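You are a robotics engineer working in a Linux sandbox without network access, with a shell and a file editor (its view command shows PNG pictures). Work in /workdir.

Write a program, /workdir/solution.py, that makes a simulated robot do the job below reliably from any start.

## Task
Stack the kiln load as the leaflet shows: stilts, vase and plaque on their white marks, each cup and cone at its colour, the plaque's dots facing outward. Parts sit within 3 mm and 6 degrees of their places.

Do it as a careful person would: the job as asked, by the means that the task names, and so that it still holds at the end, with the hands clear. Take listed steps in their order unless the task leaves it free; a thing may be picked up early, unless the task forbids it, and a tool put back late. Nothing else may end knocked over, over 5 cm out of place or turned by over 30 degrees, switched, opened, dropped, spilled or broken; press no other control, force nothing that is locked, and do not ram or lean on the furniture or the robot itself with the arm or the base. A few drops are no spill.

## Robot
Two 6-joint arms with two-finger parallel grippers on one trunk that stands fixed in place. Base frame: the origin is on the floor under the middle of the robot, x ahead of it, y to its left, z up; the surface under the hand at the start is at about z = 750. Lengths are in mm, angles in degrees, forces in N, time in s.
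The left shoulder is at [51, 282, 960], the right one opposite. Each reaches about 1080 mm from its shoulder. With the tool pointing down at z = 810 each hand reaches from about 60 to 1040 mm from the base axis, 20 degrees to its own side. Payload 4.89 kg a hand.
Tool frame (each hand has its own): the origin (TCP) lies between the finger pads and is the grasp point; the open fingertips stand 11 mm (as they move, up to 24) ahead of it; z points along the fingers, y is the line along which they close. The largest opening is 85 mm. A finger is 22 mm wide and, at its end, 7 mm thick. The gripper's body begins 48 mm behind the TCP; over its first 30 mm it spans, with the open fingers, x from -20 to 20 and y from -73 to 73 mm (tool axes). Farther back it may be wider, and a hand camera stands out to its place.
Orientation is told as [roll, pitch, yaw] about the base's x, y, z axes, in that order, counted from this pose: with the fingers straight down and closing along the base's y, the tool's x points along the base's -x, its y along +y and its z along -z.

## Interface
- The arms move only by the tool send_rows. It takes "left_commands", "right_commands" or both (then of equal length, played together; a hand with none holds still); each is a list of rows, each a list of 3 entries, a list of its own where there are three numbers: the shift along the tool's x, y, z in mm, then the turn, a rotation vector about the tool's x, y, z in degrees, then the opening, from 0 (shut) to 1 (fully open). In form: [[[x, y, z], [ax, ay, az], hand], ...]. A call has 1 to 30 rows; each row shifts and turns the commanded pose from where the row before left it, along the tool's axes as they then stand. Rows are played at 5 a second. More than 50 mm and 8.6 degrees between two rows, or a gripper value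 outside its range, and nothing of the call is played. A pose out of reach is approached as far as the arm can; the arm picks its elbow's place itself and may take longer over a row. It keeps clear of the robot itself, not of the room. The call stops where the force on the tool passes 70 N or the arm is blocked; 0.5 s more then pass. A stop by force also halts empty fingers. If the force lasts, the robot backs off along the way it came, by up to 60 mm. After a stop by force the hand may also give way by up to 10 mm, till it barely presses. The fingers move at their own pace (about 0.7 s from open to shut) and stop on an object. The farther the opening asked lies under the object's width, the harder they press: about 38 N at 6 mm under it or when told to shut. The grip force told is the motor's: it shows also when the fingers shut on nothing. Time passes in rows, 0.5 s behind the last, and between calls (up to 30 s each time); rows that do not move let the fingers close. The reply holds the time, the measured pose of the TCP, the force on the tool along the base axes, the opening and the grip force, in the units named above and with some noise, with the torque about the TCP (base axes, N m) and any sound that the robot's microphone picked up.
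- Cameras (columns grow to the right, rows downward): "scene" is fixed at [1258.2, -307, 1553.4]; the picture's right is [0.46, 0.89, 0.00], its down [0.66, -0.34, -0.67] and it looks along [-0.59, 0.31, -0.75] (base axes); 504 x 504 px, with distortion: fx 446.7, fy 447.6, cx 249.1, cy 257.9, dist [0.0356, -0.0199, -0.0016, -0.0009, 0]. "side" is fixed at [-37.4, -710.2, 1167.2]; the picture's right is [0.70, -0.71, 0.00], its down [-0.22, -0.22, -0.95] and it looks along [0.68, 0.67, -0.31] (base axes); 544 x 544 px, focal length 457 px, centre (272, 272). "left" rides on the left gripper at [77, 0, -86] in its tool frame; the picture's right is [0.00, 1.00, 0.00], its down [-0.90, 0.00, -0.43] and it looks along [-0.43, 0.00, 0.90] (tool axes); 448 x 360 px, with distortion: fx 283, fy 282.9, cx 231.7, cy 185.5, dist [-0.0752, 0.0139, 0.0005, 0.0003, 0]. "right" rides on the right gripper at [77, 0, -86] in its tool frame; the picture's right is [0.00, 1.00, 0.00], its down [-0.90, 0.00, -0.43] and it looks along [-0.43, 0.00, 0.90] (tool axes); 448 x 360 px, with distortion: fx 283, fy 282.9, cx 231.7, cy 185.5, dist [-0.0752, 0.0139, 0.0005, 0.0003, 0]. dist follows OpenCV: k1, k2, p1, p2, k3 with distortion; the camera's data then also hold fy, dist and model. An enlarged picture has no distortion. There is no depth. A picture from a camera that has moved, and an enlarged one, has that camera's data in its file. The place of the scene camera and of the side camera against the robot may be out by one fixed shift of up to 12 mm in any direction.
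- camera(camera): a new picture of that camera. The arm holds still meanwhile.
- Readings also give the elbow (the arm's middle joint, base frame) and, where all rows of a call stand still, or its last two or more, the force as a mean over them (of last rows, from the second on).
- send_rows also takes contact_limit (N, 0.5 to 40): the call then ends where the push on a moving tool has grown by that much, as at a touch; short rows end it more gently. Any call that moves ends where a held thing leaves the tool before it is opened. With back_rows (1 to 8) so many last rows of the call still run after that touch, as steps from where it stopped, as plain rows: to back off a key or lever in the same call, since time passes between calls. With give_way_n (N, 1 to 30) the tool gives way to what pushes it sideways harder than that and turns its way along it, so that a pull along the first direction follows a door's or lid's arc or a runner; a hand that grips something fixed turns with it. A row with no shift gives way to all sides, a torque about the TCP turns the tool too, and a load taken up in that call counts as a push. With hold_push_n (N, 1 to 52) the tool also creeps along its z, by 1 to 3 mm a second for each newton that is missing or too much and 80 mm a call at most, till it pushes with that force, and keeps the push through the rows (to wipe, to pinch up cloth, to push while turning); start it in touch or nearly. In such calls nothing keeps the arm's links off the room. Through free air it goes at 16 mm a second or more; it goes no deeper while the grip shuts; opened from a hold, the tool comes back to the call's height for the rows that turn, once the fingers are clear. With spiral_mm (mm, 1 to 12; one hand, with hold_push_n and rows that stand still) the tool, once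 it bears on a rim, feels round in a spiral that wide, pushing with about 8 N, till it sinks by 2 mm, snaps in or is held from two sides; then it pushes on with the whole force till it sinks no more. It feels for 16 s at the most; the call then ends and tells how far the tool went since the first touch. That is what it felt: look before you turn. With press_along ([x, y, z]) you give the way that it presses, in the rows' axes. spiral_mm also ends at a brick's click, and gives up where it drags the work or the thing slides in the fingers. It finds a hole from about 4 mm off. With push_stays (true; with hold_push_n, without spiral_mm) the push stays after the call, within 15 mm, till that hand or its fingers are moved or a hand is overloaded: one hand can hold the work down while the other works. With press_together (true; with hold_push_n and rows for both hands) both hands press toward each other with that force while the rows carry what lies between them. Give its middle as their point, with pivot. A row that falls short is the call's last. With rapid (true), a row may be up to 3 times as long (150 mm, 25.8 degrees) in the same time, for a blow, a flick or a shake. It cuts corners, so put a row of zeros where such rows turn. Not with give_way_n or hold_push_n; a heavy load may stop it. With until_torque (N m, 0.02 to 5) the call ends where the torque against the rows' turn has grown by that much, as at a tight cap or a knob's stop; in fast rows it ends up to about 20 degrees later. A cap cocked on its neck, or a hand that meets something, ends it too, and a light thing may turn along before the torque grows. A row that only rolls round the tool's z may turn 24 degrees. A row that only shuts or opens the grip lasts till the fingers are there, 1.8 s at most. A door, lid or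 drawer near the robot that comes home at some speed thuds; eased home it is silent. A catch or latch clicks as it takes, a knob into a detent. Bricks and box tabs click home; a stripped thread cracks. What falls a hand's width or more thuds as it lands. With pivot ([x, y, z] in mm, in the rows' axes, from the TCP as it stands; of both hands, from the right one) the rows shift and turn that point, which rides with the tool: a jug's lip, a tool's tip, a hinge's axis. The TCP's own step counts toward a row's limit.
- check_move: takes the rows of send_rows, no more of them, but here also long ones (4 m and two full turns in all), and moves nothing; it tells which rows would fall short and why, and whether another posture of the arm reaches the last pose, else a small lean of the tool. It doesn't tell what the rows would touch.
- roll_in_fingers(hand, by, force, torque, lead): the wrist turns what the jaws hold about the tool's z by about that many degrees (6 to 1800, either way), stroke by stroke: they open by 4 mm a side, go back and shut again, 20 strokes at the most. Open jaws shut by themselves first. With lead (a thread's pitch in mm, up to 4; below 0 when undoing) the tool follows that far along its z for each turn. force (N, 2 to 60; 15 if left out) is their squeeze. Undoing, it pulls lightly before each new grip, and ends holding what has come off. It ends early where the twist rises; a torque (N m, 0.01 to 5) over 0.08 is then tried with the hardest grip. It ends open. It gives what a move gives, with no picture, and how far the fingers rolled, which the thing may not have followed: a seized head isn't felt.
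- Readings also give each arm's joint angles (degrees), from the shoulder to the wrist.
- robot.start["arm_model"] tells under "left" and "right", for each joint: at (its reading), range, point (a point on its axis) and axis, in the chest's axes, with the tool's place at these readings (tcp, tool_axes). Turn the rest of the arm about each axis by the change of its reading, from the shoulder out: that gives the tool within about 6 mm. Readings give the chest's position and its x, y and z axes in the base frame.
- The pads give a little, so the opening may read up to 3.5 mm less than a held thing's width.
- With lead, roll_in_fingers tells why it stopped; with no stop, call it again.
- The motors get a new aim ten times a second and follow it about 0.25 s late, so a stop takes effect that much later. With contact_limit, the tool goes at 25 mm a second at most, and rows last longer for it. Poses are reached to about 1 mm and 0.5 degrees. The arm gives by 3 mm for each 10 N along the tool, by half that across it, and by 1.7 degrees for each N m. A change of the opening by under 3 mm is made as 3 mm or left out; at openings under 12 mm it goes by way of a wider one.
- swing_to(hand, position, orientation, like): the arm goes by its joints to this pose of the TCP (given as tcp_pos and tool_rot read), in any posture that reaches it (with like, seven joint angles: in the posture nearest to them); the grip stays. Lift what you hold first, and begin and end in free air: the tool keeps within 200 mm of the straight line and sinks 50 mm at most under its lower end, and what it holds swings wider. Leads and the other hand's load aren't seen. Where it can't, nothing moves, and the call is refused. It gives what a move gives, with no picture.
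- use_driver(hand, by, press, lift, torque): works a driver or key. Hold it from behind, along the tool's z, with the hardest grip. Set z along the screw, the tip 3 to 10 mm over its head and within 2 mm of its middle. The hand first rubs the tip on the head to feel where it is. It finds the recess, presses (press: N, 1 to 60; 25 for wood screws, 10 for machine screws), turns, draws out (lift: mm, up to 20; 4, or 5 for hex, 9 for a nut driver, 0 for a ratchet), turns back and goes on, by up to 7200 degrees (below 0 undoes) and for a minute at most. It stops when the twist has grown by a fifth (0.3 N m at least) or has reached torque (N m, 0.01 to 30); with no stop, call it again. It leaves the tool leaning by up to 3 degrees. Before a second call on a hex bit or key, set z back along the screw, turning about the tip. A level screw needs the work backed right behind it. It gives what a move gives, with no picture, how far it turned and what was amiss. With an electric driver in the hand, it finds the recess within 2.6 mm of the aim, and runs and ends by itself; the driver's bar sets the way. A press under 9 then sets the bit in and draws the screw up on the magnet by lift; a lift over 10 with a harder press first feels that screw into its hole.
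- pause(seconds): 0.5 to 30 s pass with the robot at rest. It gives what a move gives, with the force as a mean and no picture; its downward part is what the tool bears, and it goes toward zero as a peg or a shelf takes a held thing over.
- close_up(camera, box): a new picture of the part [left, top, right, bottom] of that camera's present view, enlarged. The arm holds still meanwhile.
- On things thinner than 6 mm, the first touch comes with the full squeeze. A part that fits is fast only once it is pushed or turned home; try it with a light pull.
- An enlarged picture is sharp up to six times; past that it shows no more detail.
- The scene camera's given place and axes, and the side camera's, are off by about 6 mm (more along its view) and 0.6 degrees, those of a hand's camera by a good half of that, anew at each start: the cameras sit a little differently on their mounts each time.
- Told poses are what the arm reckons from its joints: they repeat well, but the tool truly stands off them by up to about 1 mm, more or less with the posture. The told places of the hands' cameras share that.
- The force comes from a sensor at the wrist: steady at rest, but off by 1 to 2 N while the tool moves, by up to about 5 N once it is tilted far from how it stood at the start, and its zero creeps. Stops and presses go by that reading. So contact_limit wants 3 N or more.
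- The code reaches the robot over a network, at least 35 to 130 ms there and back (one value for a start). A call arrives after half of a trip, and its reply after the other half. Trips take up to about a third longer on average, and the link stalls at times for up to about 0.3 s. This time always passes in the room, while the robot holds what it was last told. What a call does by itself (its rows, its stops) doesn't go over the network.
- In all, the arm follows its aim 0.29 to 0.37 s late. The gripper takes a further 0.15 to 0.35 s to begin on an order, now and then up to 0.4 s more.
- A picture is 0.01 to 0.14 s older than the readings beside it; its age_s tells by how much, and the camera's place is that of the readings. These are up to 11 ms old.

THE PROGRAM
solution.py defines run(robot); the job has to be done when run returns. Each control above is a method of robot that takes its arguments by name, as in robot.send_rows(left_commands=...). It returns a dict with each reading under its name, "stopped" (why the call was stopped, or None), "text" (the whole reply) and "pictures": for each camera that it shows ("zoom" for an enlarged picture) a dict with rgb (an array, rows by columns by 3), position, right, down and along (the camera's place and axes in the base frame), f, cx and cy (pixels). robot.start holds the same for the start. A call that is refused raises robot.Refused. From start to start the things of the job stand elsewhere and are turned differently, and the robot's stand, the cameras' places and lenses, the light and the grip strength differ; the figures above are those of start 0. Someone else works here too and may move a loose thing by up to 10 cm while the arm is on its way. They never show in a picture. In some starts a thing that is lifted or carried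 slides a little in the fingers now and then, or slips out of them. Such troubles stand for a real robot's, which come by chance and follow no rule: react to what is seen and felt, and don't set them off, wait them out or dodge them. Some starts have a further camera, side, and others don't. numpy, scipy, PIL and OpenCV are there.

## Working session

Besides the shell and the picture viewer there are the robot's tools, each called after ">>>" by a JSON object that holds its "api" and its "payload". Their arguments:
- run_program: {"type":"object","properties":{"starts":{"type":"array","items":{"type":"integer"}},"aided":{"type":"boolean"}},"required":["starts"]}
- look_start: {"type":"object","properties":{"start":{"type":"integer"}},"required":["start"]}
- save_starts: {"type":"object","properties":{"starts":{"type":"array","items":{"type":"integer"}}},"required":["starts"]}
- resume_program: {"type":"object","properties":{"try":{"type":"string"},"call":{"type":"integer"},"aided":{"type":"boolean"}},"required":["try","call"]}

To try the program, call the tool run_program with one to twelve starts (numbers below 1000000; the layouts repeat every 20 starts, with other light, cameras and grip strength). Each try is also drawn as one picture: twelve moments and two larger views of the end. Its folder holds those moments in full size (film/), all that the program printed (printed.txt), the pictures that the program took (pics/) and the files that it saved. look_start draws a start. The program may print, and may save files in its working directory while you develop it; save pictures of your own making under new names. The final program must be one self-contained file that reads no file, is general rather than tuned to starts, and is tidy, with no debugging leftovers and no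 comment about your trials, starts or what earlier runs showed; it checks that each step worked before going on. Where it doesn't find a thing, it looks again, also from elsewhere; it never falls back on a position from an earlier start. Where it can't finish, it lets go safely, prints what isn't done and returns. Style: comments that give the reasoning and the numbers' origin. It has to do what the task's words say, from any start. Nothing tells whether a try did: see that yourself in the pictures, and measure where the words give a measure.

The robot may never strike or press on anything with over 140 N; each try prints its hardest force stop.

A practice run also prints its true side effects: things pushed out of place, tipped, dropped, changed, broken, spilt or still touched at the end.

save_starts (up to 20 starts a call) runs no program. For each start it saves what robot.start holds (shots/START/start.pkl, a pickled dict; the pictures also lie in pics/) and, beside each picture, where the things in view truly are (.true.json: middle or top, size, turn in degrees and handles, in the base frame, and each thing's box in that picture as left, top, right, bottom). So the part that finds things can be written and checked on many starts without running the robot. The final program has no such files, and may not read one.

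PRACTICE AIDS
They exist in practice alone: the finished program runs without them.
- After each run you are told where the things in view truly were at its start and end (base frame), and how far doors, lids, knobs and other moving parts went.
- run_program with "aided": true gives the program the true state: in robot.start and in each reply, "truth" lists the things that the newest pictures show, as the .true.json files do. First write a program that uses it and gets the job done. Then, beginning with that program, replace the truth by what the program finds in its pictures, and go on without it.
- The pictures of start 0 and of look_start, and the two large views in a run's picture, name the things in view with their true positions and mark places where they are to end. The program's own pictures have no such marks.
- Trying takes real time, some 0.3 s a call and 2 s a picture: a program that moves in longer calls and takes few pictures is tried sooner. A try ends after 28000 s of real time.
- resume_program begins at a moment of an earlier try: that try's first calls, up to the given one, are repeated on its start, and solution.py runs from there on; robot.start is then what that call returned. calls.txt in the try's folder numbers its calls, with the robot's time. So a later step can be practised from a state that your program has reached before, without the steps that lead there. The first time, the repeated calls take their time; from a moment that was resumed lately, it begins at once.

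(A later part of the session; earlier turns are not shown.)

```bash
cd /workdir; cat src/50_arm* src/60_plan*
```

```text
# ---------------------------------------------------------------------------------------
# An arm with its hand and camera
# ---------------------------------------------------------------------------------------

OPEN = 85.0
DOWN = np.diag([-1.0, 1.0, -1.0, 1.0])  # the tool's axes with the fingers straight down


def hand_pose(position, yaw=0.0, pitch=0.0):
    """A tool pose; a pitch below 0 points the fingers away from the camera's side."""
    return shift(*position) @ turn("z", yaw) @ turn("y", pitch) @ DOWN


class Arm:
    def __init__(self, robot, side):
        self.robot, self.side = robot, side
        self.sign = 1 if side == "left" else -1
        self.base = np.add(robot.start["chest position"], robot.start["arm_model"][side]["point"][0])
        self.offset = np.eye(4)                # from this arm's reckoning to the common one
        self.bias = np.zeros(3)                # from its readings to its camera's reckoning
        self.read(robot.start)
        self.aim, self.grip = self.tool, OPEN  # what was last asked for
        self.lens = robot.start["pictures"][side]
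        self.told_mount = inverse(self.tool) @ camera_pose(self.lens)
        self.mount = np.eye(4)                 # the camera's true place against the told one
        self.failures = []                     # tool poses at which a step went wrong
        self.wood = None                       # the table's colour in this camera

    def read(self, reply):
        angles = Rotation.from_euler("xyz", reply[f"{self.side}_tool_rot"], degrees=True)
        self.reading = pose(angles.as_matrix(), reply[f"{self.side}_tcp_pos"]) @ DOWN
        self.tool = self.offset @ shift(*self.bias) @ self.reading
        self.opening = reply[f"{self.side}_opening"]
        self.force = np.array(reply[f"{self.side}_ft_force"])

    def align(self, views):
        """Part what lies between readings and camera into the mount and a fixed shift.

        The shift, of about 1 mm, keeps its direction in the room while the hand turns.
        """
        rows = [np.c_[view.reading[:3, :3], np.eye(3)] for view in views]
        gaps = [(view.told - view.reading)[:3, 3] for view in views]
        solution = np.linalg.lstsq(np.vstack(rows + [0.2 * np.eye(6)[3:]]),
                                   np.concatenate(gaps + [np.zeros(3)]), rcond=None)[0]
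        self.told_mount[:3, 3], self.bias = solution[:3], solution[3:]
        debug(f"   aligned {solution.round(1)}")

    def posture(self, tool):
        """For a tool pose: the arm's bearing, the stretch of its two long links, the roll
        of its last joint and the places of the wrist's three joints.

        From the arm model: the wrist lies 242 mm behind the TCP, 134 mm inward of the arm's
        plane and 100 mm on from the forearm's end.
        """
        wrist = tool[:3, 3] - 242 * tool[:3, 2] - self.base
        bearing = np.radians(heading(wrist)) + self.sign * np.arcsin(
            134 / max(np.hypot(*wrist[:2]), 134))
        across = np.array([-np.sin(bearing), np.cos(bearing), 0])
        out = np.cross(tool[:3, 2], across)
        out /= np.linalg.norm(out) + 1e-9
        end = wrist - 100 * out + 134 * self.sign * across
        roll = heading(out @ tool[:3, :2] * -1)
        joints = self.base + np.array([wrist, wrist - 100 * out, end])
        return np.degrees(bearing), np.linalg.norm(end), roll, joints

    def reaches(self, tool):
        """The links are 817 mm long together and fold to 150; the roll ends at 175 degrees."""
        _, stretch, roll, _ = self.posture(tool)
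        return 170 < stretch < 805 and abs(roll) < 168

    def within_reach(self, tool):
        """The pose drawn in toward the shoulder until the arm's links span it."""
        inward = (self.base - tool[:3, 3])[:2]
        while self.posture(tool)[1] > 810:
            tool = shift(*5 * inward / np.linalg.norm(inward)) @ tool
        return tool

    def route(self, start, end, step):
        """Poses from start to end, eased, and turning the way that the last joint can."""
        def parts(tool):
            attitude = Rotation.from_matrix((tool @ DOWN)[:3, :3])
            bearing = self.posture(tool)[0]
            yaw = bearing + wrap(2 * heading(attitude.as_quat()[[3, 2]]) - bearing)
            tilt = Rotation.from_euler("z", -yaw, degrees=True) * attitude
            return np.r_[tool[:3, 3], tilt.as_rotvec(degrees=True), yaw]

        first, change = parts(start), parts(end) - parts(start)
        # A row may take 50 mm and 8.6 degrees.
        rows = max(np.linalg.norm(change[:3]) / step, np.linalg.norm(change[3:]) / 8.2)
        speeds = np.ones(max(1, int(np.ceil(rows))))
        if rows > 0.3 and step > 10:
            speeds = np.r_[0.3, 0.7, np.ones(max(0, int(np.ceil(rows)) - 2)), 0.7, 0.3]
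        values = first + np.outer(np.cumsum(speeds) / speeds.sum(), change)
        return [shift(*v[:3]) @ turn("z", v[6]) @ twist(np.r_[0, 0, 0, v[3:6]]) @ DOWN
                for v in values]

    def play(self, poses, **options):
        """Send the tool through these poses; return why it stopped early, or None."""
        for first in range(0, len(poses), 30):
            rows = []
            for target in poses[first:first + 30]:
                step = untwist(inverse(self.aim) @ target).tolist()
                rows.append([step[:3], step[3:], self.grip / OPEN])
                self.aim = target
            try:
                reply = self.robot.send_rows(**{f"{self.side}_commands": rows}, **options)
            except self.robot.Refused as refusal:
                self.aim = self.tool
                raise Trouble(f"a move was refused: {refusal}") from refusal
            self.read(reply)
            if reply["stopped"]:
                self.aim = self.tool
                return reply["stopped"]
        return None

    def move(self, *targets, step=48.0):
        """Go through free air by straight legs."""
        poses = [self.aim]
        for target in targets:
            if not np.allclose(poses[-1], target, atol=1e-3):
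                poses += self.route(poses[-1], target, step)
        stopped = self.play(poses[1:] + poses[-1:])
        if stopped:
            raise Trouble(f"the {self.side} arm was stopped: {stopped}")
        # Rows are relative, so the reckoned aim drifts; the readings scatter by 0.3 mm.
        miss = untwist(inverse(self.aim) @ self.tool)
        self.aim = self.aim @ twist(miss / 2)
        if np.linalg.norm(miss) > 8:
            debug("NOTE fell short", miss, self.tool[:3, 3])
            self.aim = self.tool
            self.fail(f"the {self.side} arm fell short of a pose")

    def fail(self, why):
        """Give up a step, and shun the present pose from now on."""
        self.failures.append(self.tool)
        raise Trouble(why)

    def feel(self, target, step, force):
        """Go slowly toward a pose; say whether something was touched on the way."""
        return bool(self.play(self.route(self.aim, target, step), contact_limit=force))

        self.grip = float(np.clip(opening, 0, OPEN))
        self.play([self.aim])

    def facing(self, point, height, yaw=0.0, pitch=0.0):
        """The tool pose at a height that has a point in the middle of the picture."""
        camera = hand_pose((0, 0, height), yaw, pitch) @ self.told_mount
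        hit = camera[:3, 3] + camera[:3, 2] * (point[2] - camera[2, 3]) / camera[2, 2]
        return hand_pose((*(point - hit)[:2], height), yaw, pitch)

    def look(self, points=None):
        """A view of all that the camera sees, or an enlarged one of these points."""
        size = np.array(self.lens["rgb"].shape[1::-1])
        low, span = np.zeros(2), size
        if points is not None:
            local = moved(inverse(self.tool @ self.told_mount @ self.mount), points)
            pixels = np.clip(self.lens["f"] * local[:, :2] / local[:, 2:]
                             + (self.lens["cx"], self.lens["cy"]), 0, size)
            # Pictures are sharp up to six times.
            span = size * np.clip((np.ptp(pixels, axis=0) / size).max(), 1 / 6, 1)
            low = np.clip((pixels.min(axis=0) + pixels.max(axis=0) - span) / 2, 0, size - span)
        reply = self.robot.close_up(camera=self.side, box=np.r_[low, low + span].astype(int).tolist())
        view = View(reply["pictures"]["zoom"], self, self.opening)
        # Rows are relative: counting from the pose seen takes out what the arm fell short by.
        self.tool = self.aim = view.tool
        return view

# ---------------------------------------------------------------------------------------
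# Where the hand has room, and how a part can be held
# ---------------------------------------------------------------------------------------

class Obstacles:
    """Bodies as upright prisms: the hand only ever comes down on things from above."""

    def __init__(self, bodies):
        rows = []
        for shape, at in bodies:
            for piece in shape.pieces:
                points = moved(at, piece)
                centre, radius = cv2.minEnclosingCircle(np.float32(points[:, :2]))
                middle, size, angle = cv2.minAreaRect(np.float32(points[:, :2]))
                outline = ((*centre, 0, 0, 0, radius) if np.pi * radius ** 2 < np.prod(size)
                           else (*middle, np.radians(angle), size[0] / 2, size[1] / 2, 0))
                rows.append((*outline, points[:, 2].max()))
        self.x, self.y, self.angle, self.long, self.wide, self.radius, self.top = np.array(rows).T

    def beside(self, points):
        """The level distance of each point from each prism."""
        dx, dy = points[:, :1] - self.x, points[:, 1:2] - self.y
        along = abs(dx * np.cos(self.angle) + dy * np.sin(self.angle)) - self.long
        across = abs(dy * np.cos(self.angle) - dx * np.sin(self.angle)) - self.wide
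        inside = np.minimum(np.maximum(along, across), 0)
        return np.hypot(np.maximum(along, 0), np.maximum(across, 0)) + inside - self.radius

    def gap(self, points):
        """The least level distance between these points and whatever reaches up to them."""
        if points[:, 2].min() < TABLE:
            return 0.0
        return np.where(points[:, 2:] < self.top, self.beside(points), 1000).min()

    def rise(self, points, margin):
        """How far the points have to rise to pass over all that is within a margin of them."""
        return np.where(self.beside(points) < margin, self.top - points[:, 2:], -1000).max()


@functools.cache
def skin(shape, spacing):
    """Points on a shape's edges, near enough for no part of the kit to fit between them."""
    points = []
    for piece in shape.pieces:
        for a, b in piece[ConvexHull(piece).simplices[:, [0, 1, 1, 2, 2, 0]].reshape(-1, 2)]:
            points.append(np.linspace(a, b, 2 + int(np.linalg.norm(b - a) / spacing)))
    points = np.vstack(points)
    return points[np.unique((points / spacing).round(), axis=0, return_index=True)[1]]


def hand_points(tool, opening):
    """The hand's surface, set lower by a safe margin: 2 mm at the tips, 10 at the body."""
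    local = np.vstack([skin(fingers(round(opening)), 6), skin(HAND_BODY, 12)])
    points = moved(tool, local)
    points[:, 2] -= np.clip((tip_reach(opening) - local[:, 2]) / 6, 2, 10)
    return points


def effort(arm, tool, opening, obstacles, lift):
    """How awkward a tool pose is: 0 when easy, infinite when it or the way up won't do."""
    slant = 180 - lean(tool)
    # The fingers have to close nearly level, from no more than 65 degrees off the vertical.
    if abs(tool[2, 1]) > 0.55 or slant > 65:
        return np.inf
    if not (arm.reaches(tool) and arm.reaches(shift(z=lift) @ tool)):
        return np.inf
    _, stretch, roll, joints = arm.posture(tool)
    # The wrist's joints are housings of about 60 mm radius.
    gap = min(obstacles.gap(hand_points(tool, opening)), obstacles.gap(joints - (0, 0, 65)) - 70)
    # Low down and within 250 mm of the trunk, the wrist comes up against the robot itself.
    if gap < 2 or ((joints[:, 0] < 250) & (joints[:, 2] < 1000)).any():
        return np.inf
    failures = sum(np.linalg.norm(untwist(inverse(other) @ tool)) < 30 for other in arm.failures)
    return (max(0, 16 - gap) ** 2 / 10 + max(0, stretch - 740) / 12 + abs(roll) / 90
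            + slant / 8 + 20 * abs(tool[2, 1]) + 8 * failures)


# For each shape: its width between the pads, how low on it the fingertips go (and how high,
# when it is upside down), how much wider the fingers come in, how far they rise to be clear
# of it, the headings of the grip, and the turn after which it looks the same.
# A cone is gripped by a face and the opposite edge, above what goes into the socket.
# A plate is gripped by the web between its finger holes, with the tips just through them.
Handling = collections.namedtuple("Handling", "width low high spare lift headings period")
ANY = range(0, 360, 15)
HANDLING = {STILT: Handling(48, 3.5, 14.5, 16, 45, ANY, 120),
            CUP: Handling(50, 14, 33, 16, 58, ANY, 15),
            VASE: Handling(40, 6, 33, 16, 70, ANY, 15),
            TALL_PROP: Handling(28, TALL - 29, None, 16, 70, ANY, 15),
            SHORT_PROP: Handling(28, SHORT - 29, None, 16, 70, ANY, 15),
            PLAQUE: Handling(30, 3.5, 12.5, 14, 45, (0, 180), 360),
            CONE: Handling(14, 13.5, None, 16, 65, range(0, 360, 60), 120),
            SHELF: Handling(24, -1, None, 19, 45, (90, 270), 360),
            COVER: Handling(24, -1, None, 19, 45, (90, 270), 360)}
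Grasp = collections.namedtuple("Grasp", "tool width opening penalty grounded", defaults=[False])


def pinch(point, yaw, pitch, depth, width):
    """The tool pose that has a point in the middle of the pads, so far up from their tips."""
    return hand_pose(point, yaw, pitch) @ shift(z=depth - tip_reach(width))


@functools.cache
def grasps(shape):
    """The ways to hold a shape, as tool poses in its own frame."""
    width, low, high, spare, _, headings, _ = HANDLING[shape]
    if shape in PLATES:  # the shallower grip is for a plate that lies flat on the table
        return [Grasp(pinch((0, FINGER_HOLES[0][1], tips), yaw, 0, 0, width), width, width + spare, penalty)
                for yaw in headings for tips, penalty in ((low, 0), (2.5, 5))]
    found = []
    for yaw, pitch, depth in itertools.product(headings, range(-170, 181, 10), (10, 5)):
        # Halfway between a cone's face and its edge is 2.3 mm from its axis.
        x, y, _ = moved(turn("z", yaw + 180 * (yaw % 120 > 0)), (0, 2.3 * (shape is CONE), 0))
        # The pads' foremost corner comes just to `low`, or to `high`.
        corner = depth * abs(np.cos(np.radians(pitch))) + 11 * abs(np.sin(np.radians(pitch)))
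        if abs(pitch) <= 90 or high:
            point = x, y, low + corner if abs(pitch) <= 90 else high - corner
            found.append(Grasp(pinch(point, yaw, pitch, depth, width), width, width + spare, 10 - depth))
        if shape is PLAQUE and depth == 10:  # on its side it is taken by top and bottom
            tool = shift(z=8) @ turn("z", yaw) @ turn("x", 90) @ pinch((0, 0, 3), 0, pitch, depth, 16)
            found.append(Grasp(tool, 16, 16 + spare, 5))
    if shape is CONE:
        # A cone that lies squirts out of a grip on its sloping faces. But 12 mm from its tip,
        # where it is 10.5 wide, its edges are off the table: a grounded pad's corner gets under.
        for slant, sign in itertools.product((45, 35, 55, 0, -15, -30, -45), (1, -1)):
            rise, run = 11 * np.sin(np.radians(abs(slant))), 11 * np.cos(np.radians(slant))
            point = 0, rise - 2.2, 41.5 - (run if slant > 0 else -run)
            found.append(Grasp(pinch(point, 90 * sign, sign * (90 - slant), 0, 16), 10.5, 26,
                               abs(slant - 45) / 10, grounded=True))
    # Where there is little room the fingers come in narrower.
    return found + [grasp._replace(opening=grasp.width + 8, penalty=grasp.penalty + 12)
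                    for grasp in found]
```

```bash
cd /workdir; sed -n 1,400p src/70_job*
```

```text
# ---------------------------------------------------------------------------------------
# What is where
# ---------------------------------------------------------------------------------------

class Part:
    """A part of the kit: what it looks like, and its pose when last seen."""

    def __init__(self, name, shape, colour=None):
        self.name, self.shape, self.colour = name, shape, colour
        self.at = None
        self.near = []    # points at which to look, once it is missed
        self.home = None  # a plate's pose on its stand

    def middle(self):
        return moved(self.at, self.shape.middle)

    def miss(self):
        if self.at is not None:
            self.at, self.near = None, [self.middle()]


class Place:
    """A place in the load, told from the slab, the shelf or the plaque."""

    def __init__(self, shape, base, position, z, depth=0.0):
        self.shape, self.base, self.offset = shape, base, shift(*position, z)
        self.depth = depth  # how far a peg, spigot or socket rim stands above the seat
        self.colour, self.part = None, None
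        self.fillings = 0

    def goal(self):
        return self.base.at @ self.offset

    def error(self, at):
        """How far a pose is from this place, in mm and in degrees."""
        off = inverse(self.goal()) @ at
        spin = 0 if self.shape in ROUND else wrap(heading(off[:, 0]), HANDLING[self.shape].period)
        return np.linalg.norm(off[:3, 3]), max(abs(spin), lean(off))

    def accepts(self, at):
        """The task allows 3 mm and 6 degrees; first tries leave room for errors of sight."""
        share = min(0.6 + 0.1 * self.fillings, 0.95)
        off, spin = self.error(at)
        return off < 3 * share and spin < 6 * share


class Table:
    """The parts, the places that the leaflet gives them, and all else that is in the way."""

    def __init__(self):
        kit = [("stilt", STILT, "pale")] * 2 + [("tall prop", TALL_PROP, "pale")] * 3
        kit += [("short prop", SHORT_PROP, "terracotta")] * 3
        kit += [(f"{colour} cup", CUP, colour) for colour in ("pink", "blue")]
        kit += [(f"{colour} cone", CONE, colour) for colour in ("yellow", "pink", "green")]
        self.slab, self.rack = Part("slab", SLAB), Part("rack", RACK)
        self.shelf, self.plaque = Part("shelf", SHELF), Part("plaque", PLAQUE, "terracotta")
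        self.parts = [Part(*entry) for entry in kit]
        self.parts += [Part("vase", VASE, "green"), self.plaque, self.shelf, Part("cover", COVER)]
        self.room = None  # where the leaflets (x) and the wall (y) begin

        # The leaflet's steps, in its order. The colours are read off the rings and the dots.
        slab, shelf = self.slab, self.shelf
        self.cups = [Place(CUP, slab, at, SLAB_TOP + STILT.height) for at in RINGS]
        self.cones = [Place(CONE, self.plaque, at, SOCKET_FLOOR, PLAQUE.height - SOCKET_FLOOR)
                      for at in SOCKETS]
        self.steps = [
            [Place(STILT, slab, at, SLAB_TOP) for at in RINGS],
            self.cups,
            [Place(TALL_PROP, slab, at, SLAB_TOP, SLAB.height - SLAB_TOP) for at in POSTS],
            [Place(SHELF, slab, (0, 0), SLAB_TOP + TALL, SPIGOT)],
            [Place(VASE, shelf, VASE_MARK, PLATE_TOP), Place(PLAQUE, shelf, PLAQUE_MARK, PLATE_TOP)],
            self.cones,
            [Place(SHORT_PROP, shelf, at, PLATE_TOP, SPIGOT - PLATE_TOP) for at in POSTS],
            [Place(COVER, shelf, (0, 0), PLATE_TOP + SHORT, SPIGOT)]]
        self.places = sum(self.steps, [])

    def floor(self):
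        """The slab, or the shelf once that is on: what the load is being built on."""
        return self.slab if self.shelf in self.loose() else self.shelf

    def loose(self):
        return [part for part in self.parts if all(place.part is not part for place in self.places)]

    def bodies(self, *without):
        return ([(part.shape, part.at) for part in (self.slab, self.rack, *self.parts)
                 if part.at is not None and part not in without]
                + [(STAND, shift(z=-STAND.height) @ part.home) for part in self.parts
                   if part.home is not None])

    def obstacles(self, *without):
        ahead, left = self.room
        # The leaflets' tops are 270 mm above the table.
        room = Shape([box((ahead, 2000), (-2000, 2000), (0, TABLE + 275)),
                      box((-500, 2000), (left, 2000), (0, 3000))])
        return Obstacles(self.bodies(*without) + [(room, np.eye(4))])

    def ground(self, spot):
        """The height of the topmost surface on which a part can rest at a spot."""
        heights = [TABLE]
        for shape, at in self.bodies():
            top = {SLAB: SLAB_TOP, SHELF: PLATE_TOP, COVER: PLATE_TOP, RACK: RACK_FLOOR}.get(shape)
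            local = moved(inverse(at), (*spot, at[2, 3]))
            if top and (abs(local[:2]) < shape.points[:, :2].max(axis=0)).all():
                heights.append(at[2, 3] + top)
        return max(heights)

    def settled(self, shape, at):
        """A sighted pose, set true where it is within 3 degrees of upright or 3 mm of the ground."""
        if lean(at) < 3:
            at = level(at)
        elif shape in (*ROUND, STILT):  # its turn about its own axis doesn't show: put x level
            at = at @ turn("z", heading(at[2, :2]) - 90)
        elif shape is CONE:             # of its three like faces, count the lowest as the front
            at = max((at @ turn("z", yaw) for yaw in (0, 120, 240)), key=lambda at: at[2, 1])
        above = moved(at, shape.points)[:, 2].min() - self.ground(moved(at, shape.middle)[:2])
        return shift(z=-above) @ at if abs(above) < 3 else at

    def free_spots(self, part):
        """Spots on the table with much room around them and within easy reach, the best first."""
        spots = np.array(list(itertools.product(np.arange(400.0, 860, 20), np.arange(-460.0, 461, 20),
                                                [TABLE])))
        room = self.obstacles(part).beside(spots).min(axis=1)
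        merit = np.minimum(room, 90) - np.linalg.norm(spots[:, :2] - (560, 0), axis=1) / 15
        merit[room < part.shape.radius + 5] = -np.inf
        best = []
        while len(best) < 6 and merit.max() > -np.inf:
            best.append(spots[merit.argmax()])
            merit[np.linalg.norm(spots - best[-1], axis=1) < 110] = -np.inf
        return [shift(*spot) for spot in best]

    def survey(self, views):
        """Views prepared for a search, without the colours of all that is known."""
        survey = Survey(views)
        for part in self.parts:
            if part.at is not None:
                survey.explain(part.colour or "pale", moved(part.at, part.shape.points))
            if part.at is not None and part.shape is SHELF:
                survey.explain("green", moved(part.at, circle(28, PLATE_TOP, *VASE_MARK)))
        for place, ring in zip(self.cups, RINGS):
            for colour in ("pale", place.colour):
                survey.explain(colour, moved(self.slab.at, circle(33, SLAB_TOP, *ring)))
        return survey

    def spots(self, survey, colour, height):
        """Patches of a colour on the table or the shelf, as points on the surface under them."""
        floors = [TABLE] + [TABLE + SLAB_TOP + TALL + PLATE_TOP] * (self.floor() is self.shelf)
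        return [np.r_[spot, self.ground(spot)] for floor in floors
                for spot in survey.spots(colour, floor + height)[:20]
                if spot[0] < self.room[0] - 5 and spot[1] < self.room[1] - 10
                and self.ground(spot) >= floor - 3]

    def find_flat_things(self, views):
        """Find the plates on their stands, and the rack in which some cones wait."""
        for part in (*(part for part in self.parts if part.shape in PLATES), self.rack):
            z = TABLE + (0 if part is self.rack else STAND.height)
            at, _ = find_flat(views, part.shape, z, [at for _, at in self.bodies()])
            at, quality = fit(views, part.shape, at, (4, 4, 0, 0, 0, 4))
            debug(f"found {part.name} {quality:.2f} at {at[:3, 3].round()}")
            if quality > 0.25:
                part.at, part.home = at, None if part is self.rack else at

    def find_upright(self, views):
        """Find the parts that stand as they should. True ones score over 0.6, others 0.5."""
        survey, sightings = self.survey(views), []
        for shape, colour in dict.fromkeys((p.shape, p.colour) for p in self.parts if p.at is None):
            for foot in self.spots(survey, colour, 0.75 * shape.height):
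                _, at = survey.guesses(colour, shape, all_around(shape, [UPRIGHT]), foot, 24)[0]
                sightings.append((*survey.confirm(colour, shape, at, self.bodies()), shape, colour))
        for at, score, shape, colour in sorted(sightings, key=lambda sighting: -sighting[1]):
            part = next((p for p in self.parts if (p.shape, p.colour) == (shape, colour)
                         and p.at is None), None)
            if part and score > 0.58 and not self.taken(moved(at, shape.middle)):
                part.at = at
                debug(f"found {part.name} {score:.2f} at {at[:3, 3].round()}")

    def taken(self, point):
        """Whether a known thing has its middle about here."""
        return any(np.linalg.norm(point - moved(at, shape.middle)) < 12 for shape, at in self.bodies()
                   if shape not in (STAND, RACK))

    def find_plate(self, part, views):
        """Find a plate that has fallen or been moved: first near where it was, then anywhere."""
        known = [at for shape, at in self.bodies() if shape in (SLAB, *PLATES)]
        for point in part.near + [find_flat(views, part.shape, TABLE + STAND.height, known)[0][:3, 3]]:
            near = facing_most(views, point, 4)
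            found = sorted(fallen_plate(near[0], part.shape, point), key=lambda guess: -guess[0])
            guesses = [at for _, at in found if not self.taken(moved(at, part.shape.middle))][:12]
            at, _ = fit(near, part.shape, guesses, (8, 8, 14, 9, 9, 4), self.bodies())
            at, quality = fit(near, part.shape, [at, at @ turn("z", 180)], (3, 3, 4, 3, 3, 2), self.bodies())
            debug(f"NOTE plate {part.name} q={quality:.2f} at {at[:3, 3]} lean {lean(at):.0f}")
            if quality > 0.45 and not self.taken(moved(at, part.shape.middle)):
                part.at = at
                return

    def leads(self, part, views):
        """Points at which a missing part may be, however it lies, the likeliest first."""
        survey = self.survey(views)
        attitudes = list(all_around(part.shape, sum(RESTS[part.shape], [])))
        feet = [foot for height in (12, 0.75 * part.shape.height)
                for foot in self.spots(survey, part.colour, height)[:8]]
        guesses = [survey.guesses(part.colour, part.shape, attitudes, foot, 24)[0] for foot in feet]
        guesses.sort(key=lambda guess: -guess[0])
        debug("   leads", [(round(float(s), 2), moved(at, part.shape.middle).round()) for s, at in guesses[:4]])
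        return [moved(at, part.shape.middle) for score, at in guesses if score > 0.15]


# ---------------------------------------------------------------------------------------
# The job
# ---------------------------------------------------------------------------------------

# What a hand holds: `at` is the part's pose in the tool frame.
Hold = collections.namedtuple("Hold", "arm part grasp at")


def around(shape, at, margin):
    """Points that frame a body with a margin."""
    return (moved(at, skin(shape, 12))[:, None] + box(*[(-margin, margin)] * 3)).reshape(-1, 3)


class Job:
    def __init__(self, robot):
        self.arms = [Arm(robot, "left"), Arm(robot, "right")]
        self.table = Table()
        self.hold, self.ready = None, False
        self.sweep_yaws = itertools.cycle((0, 30, -30))

    # ---- moving ----

    def overhead(self, arm, target):
        """The way up, and across to above a pose, that clears everything near it."""
        top = max(arm.aim[2, 3], target[2, 3])
        ends = [shift(z=top - tool[2, 3]) @ tool for tool in (arm.aim, target)]
        rise = max(0, TABLE + 150 - top)
        if self.table.room:
            carried = self.hold if self.hold and self.hold.arm is arm else None
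            obstacles, rise = self.table.obstacles(self.hold and self.hold.part), 0
            for tool in arm.route(*ends, 30):
                points = hand_points(tool, max(arm.grip, arm.opening))
                if carried:  # it may slide down by about a pad's length without falling
                    points = np.vstack([points, moved(shift(z=-20) @ tool @ carried.at,
                                                      skin(carried.part.shape, 10))])
                rise = max(rise, min(obstacles.rise(points, 25) + 15, 300))
        return [arm.within_reach(shift(z=rise) @ tool) for tool in ends]

    def travel(self, arm, target):
        arm.move(*self.overhead(arm, target), target)

    def park(self, arm):
        home = hand_pose((430, 380 * arm.sign, 1110), pitch=10)
        if not np.allclose(arm.aim, home, atol=2):
            self.travel(arm, home)

    def use(self, arm):
        """One arm works at a time; the other waits in front of its own shoulder."""
        for other in self.arms:
            if other is not arm:
                self.park(other)

    # ---- looking ----

    def sweep(self):
        """Wide views of the whole table from above the leaflets, from a new side each time."""
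        views, yaw = [], next(self.sweep_yaws)
        for arm in self.arms:
            self.use(arm)
            for x, y, pitch in ((430, 380, 10), (600, 380, 10), (750, 380, 0),
                                (750, 130, 0), (600, 130, 10), (430, 130, 10)):
                self.travel(arm, hand_pose((x, y * arm.sign, 1110), yaw, pitch))
                views.append(arm.look())
            if arm.wood is None:
                arm.wood = commonest_chroma(views[-6:])
        return views

    def circle_around(self, arm, points, stations):
        """Enlarged views of some points from several (height above the lowest, yaw, pitch)."""
        self.use(arm)
        middle, obstacles, views = points.mean(axis=0), self.table.obstacles(), []
        for height, yaw, pitch in stations:
            options = (arm.facing(middle, points[:, 2].min() + height + rise, -yaw * arm.sign * share, less)
                       for share in (1, 0.5, 0) for rise in range(0, 161, 40)
                       for less in range(pitch, -41, -5))
            tool = next((tool for tool in options if effort(arm, tool, OPEN, obstacles, 0) < 11
                         and obstacles.rise(hand_points(tool, OPEN), 25) < -15), None)
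            if tool is not None:
                self.travel(arm, tool)
                views.append(arm.look(points))
        return views

    def set_up(self):
        """Find the slab and the room's limits, calibrate both cameras, then find the parts."""
        table, views = self.table, self.sweep()
        slab, score = find_flat(views, SLAB, TABLE)
        debug(f"found slab {score:.2f}")
        if score < 0.15:
            raise Trouble("the slab was not found")
        table.room = room_limits(views, slab)
        table.slab.at, seen = slab, []
        for arm in reversed(self.arms):
            close = self.circle_around(arm, around(SLAB, slab, 8), (
                (280, 0, 10), (170, 80, 5), (220, 40, -15), (170, 0, 0), (200, -40, 20), (170, -80, 5)))
            arm.align(close)
            at, scatter = calibrate(arm, close, slab)
            debug(f"{arm.side} camera calibrated; its views agree within {scatter:.1f} mm")
            if scatter > 2.5:
                raise Trouble(f"the {arm.side} camera's views of the slab disagree")
            seen.append(at)
        # The arms' reckonings differ by up to 2 mm; both are shifted to agree on the slab.
        slab = seen[0] @ twist(untwist(inverse(seen[0]) @ seen[1]) / 2)
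        slab[2, 3] = TABLE
        for arm, at in zip(reversed(self.arms), seen):
            arm.offset = shift(*(slab - at)[:3, 3])
            arm.aim = arm.offset @ arm.aim
        table.slab.at = slab
        marks = [moved(slab, circle(29.5, SLAB_TOP, *at)) for at in RINGS]
        for place, colour in zip(table.cups, read_colours(close[0], marks, ("pink", "blue"))):
            place.colour = colour
        table.find_flat_things(views)
        table.find_upright(views)
        self.ready = True
        self.search(views)

    def study(self, part, point):
        """Look at a point from three sides; say if the part is there, and note how it lies."""
        shape, table = part.shape, self.table
        reach = shape.radius + 25
        views = self.circle_around(self.arms[int(point[1] < 0)],
                                   point + box((-reach, reach), (-reach, reach), (-10, 10)),
                                   ((130, 0, 0), (130, 70, 0), (130, -70, 0)))
        if not views:
            return False
        # It may rest in any way, on the ground or propped on something.
        survey, others = table.survey(views), table.bodies()
        tilts = [np.eye(4)] + [turn(axis, angle) for axis in "xy" for angle in (-18, 18)]
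        found = survey.guesses(part.colour, shape, all_around(shape, sum(RESTS[shape], []), tilts),
                               (*point[:2], max(table.ground(point[:2]) - 32, TABLE)), 18, range(0, 37, 6))
        at, _ = fit(views, shape, [at for _, at in found[:30]], (3, 3, 4, 9, 9, 9), others)
        # Outlines look much the same end for end, so each half turn is tried too.
        ends = [at @ shift(*shape.middle) @ half @ shift(*-shape.middle)
                for half in (np.eye(4), *(turn(axis, 180) for axis in "xyz"))]
        if shape is CUP:
            ends = [end for end in ends if survey.mouth_first(part.colour, end)] or ends
        at, quality = fit(views, shape, ends, (2, 2, 2, 3, 3, 3), others)
        likeness = survey.likeness(part.colour, shape, at, np.zeros((1, 3)))[0]
        debug(f"NOTE studied {part.name} q={quality:.2f} like {likeness:.2f} middle {moved(at, shape.middle)} lean {lean(at):.0f}")
        if quality < 0.42 or likeness < 0.45 or table.taken(moved(at, shape.middle)):
            return False
        part.at = table.settled(shape, at)
        return True

    def search(self, views):
        """Follow the leads in wide views to each part that is missing."""
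        for part in reversed(self.table.parts):  # the plates first: they hide other things
            if part.at is None and part.shape in PLATES:
                self.table.find_plate(part, views)
            elif part.at is None:
                tried = []
                for point in self.table.leads(part, views)[:4] + part.near:
                    if all(np.linalg.norm(point - other) > 20 for other in tried):
                        tried.append(point)
                        if self.study(part, point):
                            break

    def read_dots(self):
        plaque = self.table.plaque.at
        arm = self.arms[1]
        self.use(arm)
        self.travel(arm, arm.facing(plaque[:3, 3], plaque[2, 3] + 90, heading(plaque[:3, 1]), -20))
        view = arm.look(around(PLAQUE, plaque, 10))
        dots = [moved(plaque @ shift(x, -15, 7) @ turn("x", 90), circle(2.5, 0)) for x, _ in SOCKETS]
        for place, colour in zip(self.table.cones, read_colours(view, dots, ("yellow", "pink", "green"))):
            place.colour = colour
        debug("dots", [place.colour for place in self.table.cones])

    def measure(self, arm, part):
        """Look closely at a resting part and note where it is."""
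        view = arm.look(around(part.shape, part.at, 14))
        others, middle = self.table.bodies(part), shift(*moved(part.at, part.shape.middle))
        # Wide views don't tell how a cone is turned, or the plaque's front from its back.
        upright = lean(part.at) < 5
        turns = {CONE: (0, 15, -15, 30, -30, 45, -45, 60), PLAQUE: (0, 180)}.get(part.shape, [0])
        guesses = [middle @ turn("z", yaw) @ inverse(middle) @ part.at
                   for yaw in (turns if upright else [0])]
        swivel = 0 if part.shape in (*ROUND, STILT) and abs(part.at[2, 2]) > 0.99 else 4 if part.shape in PLATES else 8
        at, quality = fit([view], part.shape, guesses, (6, 6, 0, 0, 0, swivel), others)
        if part.shape is STILT and upright:
            spin = wrap(heading(spikes_turn(view, at)[:, 0]), 120)
            at, quality = fit([view], STILT, at @ turn("z", spin), (1, 1, 0, 0, 0, 3), others)
        debug(f"   measured {part.name} q={quality:.2f} moved {untwist(inverse(part.at) @ at).round(1)}")
        if quality < 0.45:
            part.miss()
            raise Trouble(f"the {part.name} is not where it was")
        part.at = at

    def look_in_hand(self):
        """Measure how the held part lies in the fingers: it may have slid or swung."""
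        arm, part, grasp, held = self.hold
        if arm.opening < grasp.width - 6:
            raise Trouble(f"the {part.name} has left the fingers")
        at = arm.tool @ held
```

```bash
cd /workdir; sed -n 401,800p src/70_job*; cat tmp/x_lying.py tmp/x_dev.py build.sh
```

```text
        view = arm.look(np.vstack([around(part.shape, at, 10), around(part.shape, shift(z=-20) @ at, 5)]))
        at, others = view.tool @ held, self.table.bodies(part)
        # A frame between the pads, with its z as nearly downward as they allow.
        pads = view.tool @ shift(z=12) @ turn("y", heading(-view.tool[2, [2, 0]]))
        guesses = [pads @ shift(z=slide) @ turn("y", swing) @ inverse(pads) @ at
                   for slide in range(0, 31, 6) for swing in (0, -8, 8, -16, 16)]
        # One view hardly tells a slide from a shift sideways, but weight only pulls down:
        # a shift is believed only where it explains the picture clearly better.
        spin = 0 if part.shape in ROUND else 2
        (at, quality), (other, rival) = (
            fit([view], part.shape, guesses, (sideways, 1, 3.5, 0.5, 4.5, spin), others, pads)
            for sideways in (0, 4))
        debug(f"   in hand q={quality:.2f} rival {rival:.2f} open {arm.opening} change",
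              untwist(inverse(pads) @ at @ inverse(view.tool @ held) @ pads).round(1))
        if rival > quality + 0.12:
            at, quality = other, rival
            debug("NOTE rival", untwist(inverse(pads) @ at @ inverse(view.tool @ held) @ pads).round(1))
        if quality < 0.45:
            raise Trouble(f"the {part.name} lies askew in the fingers")
        self.hold = Hold(arm, part, grasp, inverse(view.tool) @ at)

    def sight(self, place):
        """Where a place is, as the carrying hand's camera shows its base from here."""
        arm, part, _, held = self.hold
        base = place.base
        if part.shape not in PLATES:  # a plate hides all that is under it
            view = arm.look(around(base.shape, base.at, 8))
            others = self.table.bodies(part, base) + [(part.shape, view.tool @ held)]
            at, quality = fit([view], base.shape, base.at, (3, 3, 0, 0, 0, 2), others)
            debug(f"   base q={quality:.2f} moved {untwist(inverse(base.at) @ at).round(1)}")
            if quality < 0.45:
                raise Trouble(f"the {base.name} is not where it was")
            return at @ place.offset
        return place.goal()

    def inspect(self):
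        """Check from three sides the placed parts that lie open; what is off counts as loose."""
        table = self.table
        floor, places = table.floor(), []
        for place in table.places:
            if place.part and place.shape in PLATES:  # it hides all that came before it
                places.clear()
            if place.part and place.shape is CUP:     # and a cup hides its stilt
                places.remove(table.steps[0][table.cups.index(place)])
            if place.part and place.shape is not COVER:
                places.append(place)
        if not places:
            return
        views = self.circle_around(self.arms[1], moved(floor.at, box((-108, 108), (-78, 78), (0, 100))),
                                   ((200, 0, -10), (200, 70, 0), (200, -70, 0)))
        for place in places:
            part = place.part
            at, quality = fit(views, part.shape, part.at, (4, 4, 0, 0, 0, 0 if part.shape in ROUND else 5),
                              table.bodies(part))
            if part.shape in PLATES:
                debug(f"   inspected {part.name} q={quality:.2f} moved {(at - part.at)[:2, 3]}")
                part.at = at if quality > 0.4 else part.at
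            elif quality < 0.4 or place.base.at is None:
                debug(f"NOTE   inspected {part.name} q={quality:.2f}")
                part.miss()
                place.part = None
            else:
                debug(f"   inspected {part.name} q={quality:.2f} off %.1f spin %.1f" % place.error(at), (at - place.goal())[:2, 3])
                part.at = at
                place.part = part if place.accepts(at) else None

    # ---- handling ----

    def plan(self, part, goals):
        """The easiest (arm, grasp, goal) that takes a part to one of some poses, or None."""
        obstacles = self.table.obstacles(part)
        ways = [(grasp.penalty + (180 - lean(part.at @ grasp.tool)) / 8, grasp)
                for grasp in grasps(part.shape)]
        ways.sort(key=lambda way: way[0])
        least, best, known = np.inf, None, {}
        for (floor, grasp), arm in itertools.product(ways, self.arms):
            if floor > least:
                break
            tool = part.at @ grasp.tool
            cost = grasp.penalty + effort(arm, tool, grasp.opening, obstacles, 110)
            if cost > least or cost == np.inf:
                continue
            cost += np.linalg.norm(untwist(inverse(arm.aim) @ tool)[3:]) / 120
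            for goal in goals:
                key = arm, grasp.width, *(goal @ grasp.tool * (50, 50, 50, 1)).round().ravel()
                if key not in known:
                    known[key] = effort(arm, goal @ grasp.tool, grasp.width + 9, obstacles, 60)
                if cost + known[key] < least:
                    least, best = cost + known[key], (arm, grasp, goal)
        if best:
            debug(f"   plan {best[0].side} cost {least:.1f} lean {180 - lean(part.at @ best[1].tool):.0f}"
                  f" to {180 - lean(best[2] @ best[1].tool):.0f} open {best[1].opening}")
        return best

    def pick(self, part, goals):
        """Take a part in hand; return the goal chosen for it, or None if none can be reached."""
        lift = HANDLING[part.shape].lift

        def above(share):  # half up and half back along the fingers keeps the part in view
            return shift(z=share * lift / 2) @ part.at @ grasp.tool @ shift(z=-share * lift / 2)

        for _ in range(4):
            plan = self.plan(part, goals)
            if not plan:
                return None
            arm, grasp, goal = plan
            self.use(arm)
            arm.grip = grasp.opening
            self.travel(arm, above(1))
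            self.measure(arm, part)
            off = untwist(inverse(arm.aim) @ above(1))
            if np.linalg.norm(off[:3]) < 4 and np.linalg.norm(off[3:]) < 5:
                break
        else:
            raise Trouble(f"the {part.name} is found in a new place at each look")
        arm.move(above(0.75))
        if arm.feel(above(0), 5, 5):
            part.miss()
            arm.fail(f"the fingers met something on the way down to the {part.name}")
        if grasp.grounded:
            arm.feel(shift(z=-6) @ arm.aim, 1, 4)
        arm.set_grip(0)
        if abs(arm.opening - grasp.width) > 4:
            found = arm.opening
            arm.set_grip(grasp.opening)
            part.miss()
            arm.fail(f"the fingers closed to {found:.0f} mm at the {part.name}")
        # The fingers have centred the part between them.
        view = arm.look(around(part.shape, part.at, 10))
        held = inverse(view.tool) @ part.at
        centred = view.tool @ shift(y=(inverse(grasp.tool) - held)[1, 3]) @ held
        at, quality = fit([view], part.shape, centred, (2, 2, 0, 0, 0, 3 * (part.shape not in ROUND)),
                          self.table.bodies(part))
        self.hold = Hold(arm, part, grasp, inverse(view.tool) @ (at if quality > 0.45 else centred))
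        debug(f"   gripped q={quality:.2f} opening {arm.opening} force {arm.force} moved {untwist(inverse(centred) @ at).round(1)}")
        return goal

    def lower(self, goal, place=None):
        """Carry the held part to a pose and set it down there, by sight and by touch."""
        arm, part = self.hold[:2]
        depth = place.depth if place else 0
        spin = inverse(place.goal()) @ goal if place else None
        arm.move(*self.overhead(arm, shift(z=depth + 18) @ goal @ inverse(self.hold.at)))
        self.look_in_hand()
        # A miss leaves the part on a rim; later tries go 1.2 mm to each side of the sighting.
        for nudge in [np.zeros(3)] * 2 + list(circle(1.2, 0, corners=4)):
            arm.feel(shift(z=depth + 18) @ goal @ inverse(self.hold.at), 5, 5)
            self.look_in_hand()
            if place:
                goal = self.sight(place) @ spin
            tool = shift(*nudge) @ goal @ inverse(self.hold.at)
            touched = arm.feel(shift(z=depth + 5) @ tool, 3, 5) or arm.feel(shift(z=-4) @ tool, 1.5, 5)
            self.look_in_hand()
            off = inverse(goal) @ arm.tool @ self.hold.at
            debug(f"   down touched {touched} off {untwist(off).round(1)} force {arm.force}")
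            if touched and abs(off[2, 3]) < 2.5 and np.hypot(*off[:2, 3]) < 2 and lean(off) < 3:
                self.release(goal)
                return
            arm.move(shift(z=max(5, depth + 18 - off[2, 3])) @ arm.aim)
        arm.fail(f"the {part.name} does not go down onto its seat")

    def release(self, at):
        arm, part, grasp, _ = self.hold
        arm.set_grip(grasp.opening if part.shape in PLATES else grasp.width + 9)
        for place in self.table.places:  # cones ride along in the plaque
            if place.part and place.base is part:
                place.part.at = at @ inverse(part.at) @ place.part.at
        self.hold, part.at = None, at
        lift = shift(z=HANDLING[part.shape].lift / 2)
        arm.move(lift @ arm.aim @ inverse(lift))
        if turns_to_right(part.shape, at) == 0:
            self.measure(arm, part)
        else:  # on its side it may roll or settle
            part.miss()
            if not self.study(part, part.near[0]):
                raise Trouble(f"the {part.name} did not stay where it was put")

    def set_aside(self, part):
        """Put a part on a free spot, a quarter turn nearer to upright if the hand has room."""
        turns, spots = turns_to_right(part.shape, part.at), self.table.free_spots(part)
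        for rests in RESTS[part.shape][max(turns - 1, 0):turns + 1]:
            # A part that lies is left with its top toward the robot, whence the hand comes next.
            attitudes = [turn("z", yaw) @ rest for rest in rests for yaw in range(0, 360, 30)]
            goal = self.pick(part, [spot @ resting(part.shape, attitude) for spot in spots
                                    for attitude in attitudes if attitude[0, 2] < 0.1])
            if goal is not None:
                debug(f"NOTE sets aside {part.name} to {goal[:3, 3]} lean {lean(goal):.0f}")
                self.lower(goal)
                return True
        return part.shape is CONE and turns > 0 and self.drag(part)

    def drag(self, part):
        """Slide a lying cone to where it can be pinched, the fingertips astride its ridge."""
        table = self.table
        # 5 mm apart, the tips bear on its faces 4 mm under the ridge, over the centre of mass.
        astride = [pinch((0, 5, 18), 90 * sign, 90 * sign, 0, 5) for sign in (1, -1)]
        pinches = [grasp for grasp in grasps(CONE) if grasp.grounded and grasp.opening > 20]
        obstacles, middle = table.obstacles(part), shift(*part.middle())
        # The cone itself is low enough to pass under a plate on its stand.
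        low = table.obstacles(part, *(other for other in table.loose() if other.shape in PLATES))
        moves = sorted(itertools.product(range(-90, 91, 10), range(-90, 91, 10), range(-90, 91, 15)),
                       key=lambda move: np.linalg.norm(move))
        for (x, y, yaw), arm, grip in itertools.product(moves, self.arms, astride):
            path = [middle @ twist(share * np.array([x, y, 0, 0, 0, yaw])) @ inverse(middle) @ part.at
                    for share in np.linspace(0, 1, 2 + int(np.linalg.norm((x, y, yaw)) / 5))]
            body = shift(z=2) @ np.array(path[::-1])
            if (abs(table.ground(moved(path[-1], CONE.middle)[:2]) - table.ground(middle[:2, 3])) < 1
                    and all(low.gap(moved(at, skin(CONE, 6))) > -1.5 for at in body)
                    and any(effort(arm, path[-1] @ grasp.tool, grasp.opening, obstacles, 110) < 16
                            for grasp in pinches)
                    and all(effort(arm, at @ grip, 5, obstacles, 40) < np.inf for at in path)):
                break
        else:
            return False
        debug(f"NOTE drags {x} {y} {yaw} with {arm.side}")
        self.use(arm)
        arm.grip = 40
        self.travel(arm, shift(z=40) @ part.at @ grip)
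        before = part.at
        self.measure(arm, part)
        tools = [part.at @ inverse(before) @ at @ grip for at in path]
        arm.set_grip(5)
        arm.feel(shift(z=6) @ tools[0], 5, 5) or arm.feel(shift(z=-5) @ tools[0], 1.5, 4)
        start = arm.aim
        arm.play([shift(z=(start - tools[0])[2, 3]) @ tool for tool in tools], hold_push_n=6)
        arm.aim = arm.tool
        part.near, part.at = [moved(path[-1], CONE.middle)], None
        arm.move(shift(z=30) @ arm.aim)
        if not self.study(part, part.near[0]):
            raise Trouble(f"the {part.name} did not slide as planned")
        return True

    def make_way(self, part, place):
        """Clear the load of a stray part, or else move the wanted part or a neighbour of it."""
        table = self.table
        others = [other for other in table.loose() if other is not part and other.at is not None
                  and other.shape not in PLATES]
        others.sort(key=lambda other: np.linalg.norm(other.middle() - part.middle()))
        strays = [other for other in others
                  if np.linalg.norm((other.middle() - place.goal()[:3, 3])[:2]) < 80
                  and table.ground(other.middle()[:2]) > TABLE + RACK_FLOOR]
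        neighbours = [other for other in others if np.linalg.norm(other.middle() - part.middle()) < 130]
        if not any(map(self.set_aside, strays + [part] * (part.shape not in PLATES) + neighbours)):
            raise Trouble(f"no hand has room to take the {part.name}")

    def fill(self, place):
        """Bring a fitting part to a place."""
        if place.shape is CONE and place.colour is None:
            self.read_dots()
        kind = [part for part in self.table.loose()
                if part.shape is place.shape and place.colour in (None, part.colour)]
        if all(part.at is None for part in kind):
            raise Trouble(f"the {kind[0].name} was not found")
        part = min((part for part in kind if part.at is not None),
                   key=lambda part: np.linalg.norm(part.middle() - place.goal()[:3, 3]))
        debug(part.name)
        if place.accepts(part.at):  # it fell right, or was hidden for a while
            place.part = part
            return
        if place.fillings >= 6:
            raise Trouble(f"the {part.name} does not stay in its place")
        goals = [place.goal() @ turn("z", yaw) for yaw in range(0, 360, HANDLING[part.shape].period)]
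        for _ in range(6):
            goal = None if turns_to_right(part.shape, part.at) else self.pick(part, goals)
            if goal is not None:
                break
            self.make_way(part, place)
        else:
            raise Trouble(f"no hand has room to take the {part.name} to its place")
        self.lower(goal, place)
        place.fillings += 1
        debug("   rests off %.1f spin %.1f" % place.error(part.at), (part.at - place.goal())[:2, 3])
        # A plate that is down on its props is located by their spigots.
        if part.shape in PLATES or place.accepts(part.at):
            place.part = part

    def stack(self):
        """Work through the leaflet; a step is done once it and all before it pass inspection."""
        due = []
        for step in self.table.steps:
            due += step
            while not all(place.part for place in due):
                self.fill(next(place for place in due if not place.part))
                if all(place.part for place in due):
                    self.inspect()

    # ---- when things go wrong ----

    def let_go(self):
        """Empty the hand: by touch alone, as it isn't known how the part lies in it."""
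        if not self.hold:
            return
        arm, part, grasp, held = self.hold
        if arm.opening > grasp.width - 6:
            attitude, obstacles = pose((arm.tool @ held)[:3, :3]), self.table.obstacles(part)
            goals = [spot @ resting(part.shape, turn("z", yaw) @ attitude)
                     for spot in self.table.free_spots(part) for yaw in range(0, 360, 30)]
            if part.shape in PLATES or not goals:  # back to where it came from
                goals = [part.at]
            tool = min((shift(z=30) @ goal @ inverse(held) for goal in goals),
                       key=lambda tool: effort(arm, tool, grasp.opening, obstacles, 60))
            self.travel(arm, shift(z=20) @ tool)
            arm.feel(shift(z=-35) @ tool, 3, 5)
        arm.set_grip(grasp.opening)
        part.at, self.hold = arm.tool @ held, None
        part.miss()
        part.near[0][2] = self.table.ground(part.near[0][:2]) + 10

    def recover(self):
        """Look over the table again: what else has moved, and where is what is missed?"""
        self.let_go()
        table, views = self.table, self.sweep()
        survey = Survey(views)
        for part in table.loose():
            if part.at is not None:
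                others = table.bodies(part)
                if part.colour:
                    at, score = survey.confirm(part.colour, part.shape, part.at, others)
                else:
                    at, score = fit(views, part.shape, part.at, (4, 4, 0, 0, 0, 3), others)
                debug(f"      confirm {part.name} {score:.2f}")
                if score < 0.5 or np.linalg.norm((at - part.at)[:3, 3]) > 5:
                    part.miss()
        for place in table.places:
            if place.shape in PLATES and not place.part and self.fetch_back(place, views):
                views = self.sweep()
        self.inspect()
        self.search(views)

    def fetch_back(self, place, views):
        """Take a fallen plate back to its stand, so that what it hit can be seen and mended."""
        plate = next(part for part in self.table.parts if part.shape is place.shape)
        if plate.at is None:
            self.table.find_plate(plate, views)
        if plate.at is None:
            raise Trouble(f"the {plate.name} was not found")
        if plate.home is None or np.linalg.norm((plate.at - plate.home)[:3, 3]) < 60:
            return False
        if place.base.at is not None and place.accepts(plate.at):
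            place.part = plate
            return False
        if self.pick(plate, [plate.home]) is None:
            raise Trouble(f"no hand has room to take the {plate.name}")
        self.lower(plate.home)
        return True

    def run(self):
        for _ in range(10):
            try:
                self.recover() if self.ready else self.set_up()
                self.stack()
                break
            except Trouble as trouble:
                print(f"TROUBLE Looking again, because {trouble}.")
        for finish in (self.let_go, *(functools.partial(self.park, arm) for arm in self.arms)):
            try:
                finish()
            except Trouble as trouble:
                print(f"While clearing away, {trouble}.")
        left = [part.name for part in self.table.loose()]
        print(f"Not in place: {', '.join(left)}." if left else "The load is stacked.")


def run(robot):
    Job(robot).run()
def jobrun(self):
    self.set_up()
    part=[p for p in self.table.parts if p.name=='pink cone'][0]
    for k in range(5):
        if not turns_to_right(CONE,part.at): break
        t0=time.process_time(); print(self.set_aside(part),time.process_time()-t0)
    print('end',lean(part.at))
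Job.run=jobrun

# ---- dev logging ----
import pickle, time, sys, traceback, builtins
LOG=[]; SEEN={}; STATE=dict(truth=[],clock=0,n=0)
_out=open('log.txt','w')
def print(*a):
    builtins.print(f"[{STATE['n']} {STATE['clock']:.0f}]",*a,file=_out,flush=True)
debug=print
class Spy:
    def __init__(s,r): s._r=r; s.start=r.start; s.Refused=r.Refused; STATE['truth']=r.start.get('truth',[])
    def __getattr__(s,n):
        f=getattr(s._r,n)
        def g(**k):
            rep=f(**k); STATE['n']+=1; STATE['clock']=rep.get('clock',STATE['clock'])
            if 'truth' in rep:
                STATE['truth']=rep['truth']
                for t in rep['truth']:
                    old=SEEN.setdefault(t['name'],[]); c=np.array(t['centre'])
                    if not any(np.linalg.norm(c-o['centre'])<2.5 and abs(t.get('tilt',0)-o.get('tilt',0))<2 for o in old):
                        if STATE['n']>30: print('      TRUE',t['name'],t['centre'],'yaw',t.get('yaw'),'tilt',t.get('tilt'))
                        old.append(t)
            if rep.get('stopped') and 'contact_limit' not in k or 'sound' in rep['text'].lower() or 'spiral_mm' in k:
                print('      REPLY',n,rep.get('stopped'),{a:b for a,b in rep.items() if not a.startswith(('left_','right_','chest','pict','truth','text','clock','stopped'))},rep['text'][:200].replace('\n',' | '))
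            elif rep.get('stopped') and 'as much as was asked' not in rep['stopped']: print('      stop:',rep['stopped'])
            return rep
        return g
_look=Arm.look
def look(self,points=None):
    v=_look(self,points)
    LOG.append(dict(tag=sys._getframe(1).f_code.co_name,n=STATE['n'],side=self.side,rgb=np.uint8(v.rgb),f=v.f,c=v.centre,told=v.told,tool=v.tool,opening=self.opening,mount=self.mount,wood=self.wood,truth=STATE['truth'],fits=[]))
    v.log=LOG[-1]
    return v
Arm.look=look
_fit=fit
NAMES={v:k for k,v in list(globals().items()) if isinstance(v,Shape)}
def fit(views,shape,guess,play,others=(),frame=None,**k):
    r=_fit(views,shape,guess,play,others,frame,**k)
    if len(views)==1 and sys._getframe(1).f_code.co_name not in('calibrate',):
        views[0].log['fits'].append(dict(shape=NAMES.get(shape),guess=np.reshape(guess,(-1,4,4))[0],play=play,frame=frame,at=r[0],q=r[1],others=[(NAMES.get(s),a) for s,a in others]))
    return r
KEYS=[('stilt','stilt'),('tall','tall'),('short','short'),('cup','cup'),('cone','witness'),('vase','vase'),('plaque','plaque'),('shelf','shelf'),('cover','cover')]
def run(robot):
    np.set_printoptions(precision=1,suppress=True,linewidth=200)
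    job=Job(Spy(robot)); t0=time.process_time()
    try: job.run()
    except Exception:
        print(traceback.format_exc()); builtins.print('CRASH',traceback.format_exc()[-300:])
    finally:
        for e in LOG:
            a=job.arms[e['side']=='right']; e['mount']=a.mount; e['offset']=a.offset; e['told_mount']=a.told_mount; e['wood']=a.wood
        pickle.dump(LOG,open('log.pkl','wb')); pickle.dump(STATE['truth'],open('end.pkl','wb'))
        print('cpu',time.process_time()-t0)
        builtins.print('placed',17-len(job.table.loose()))
#!/bin/bash
# usage: build.sh [extra files...]  -> solution.py
cd /workdir; cat src/[0-9]*.py "$@" > solution.py; python3 -m py_compile solution.py && wc -l solution.py; rm -rf __pycache__
```

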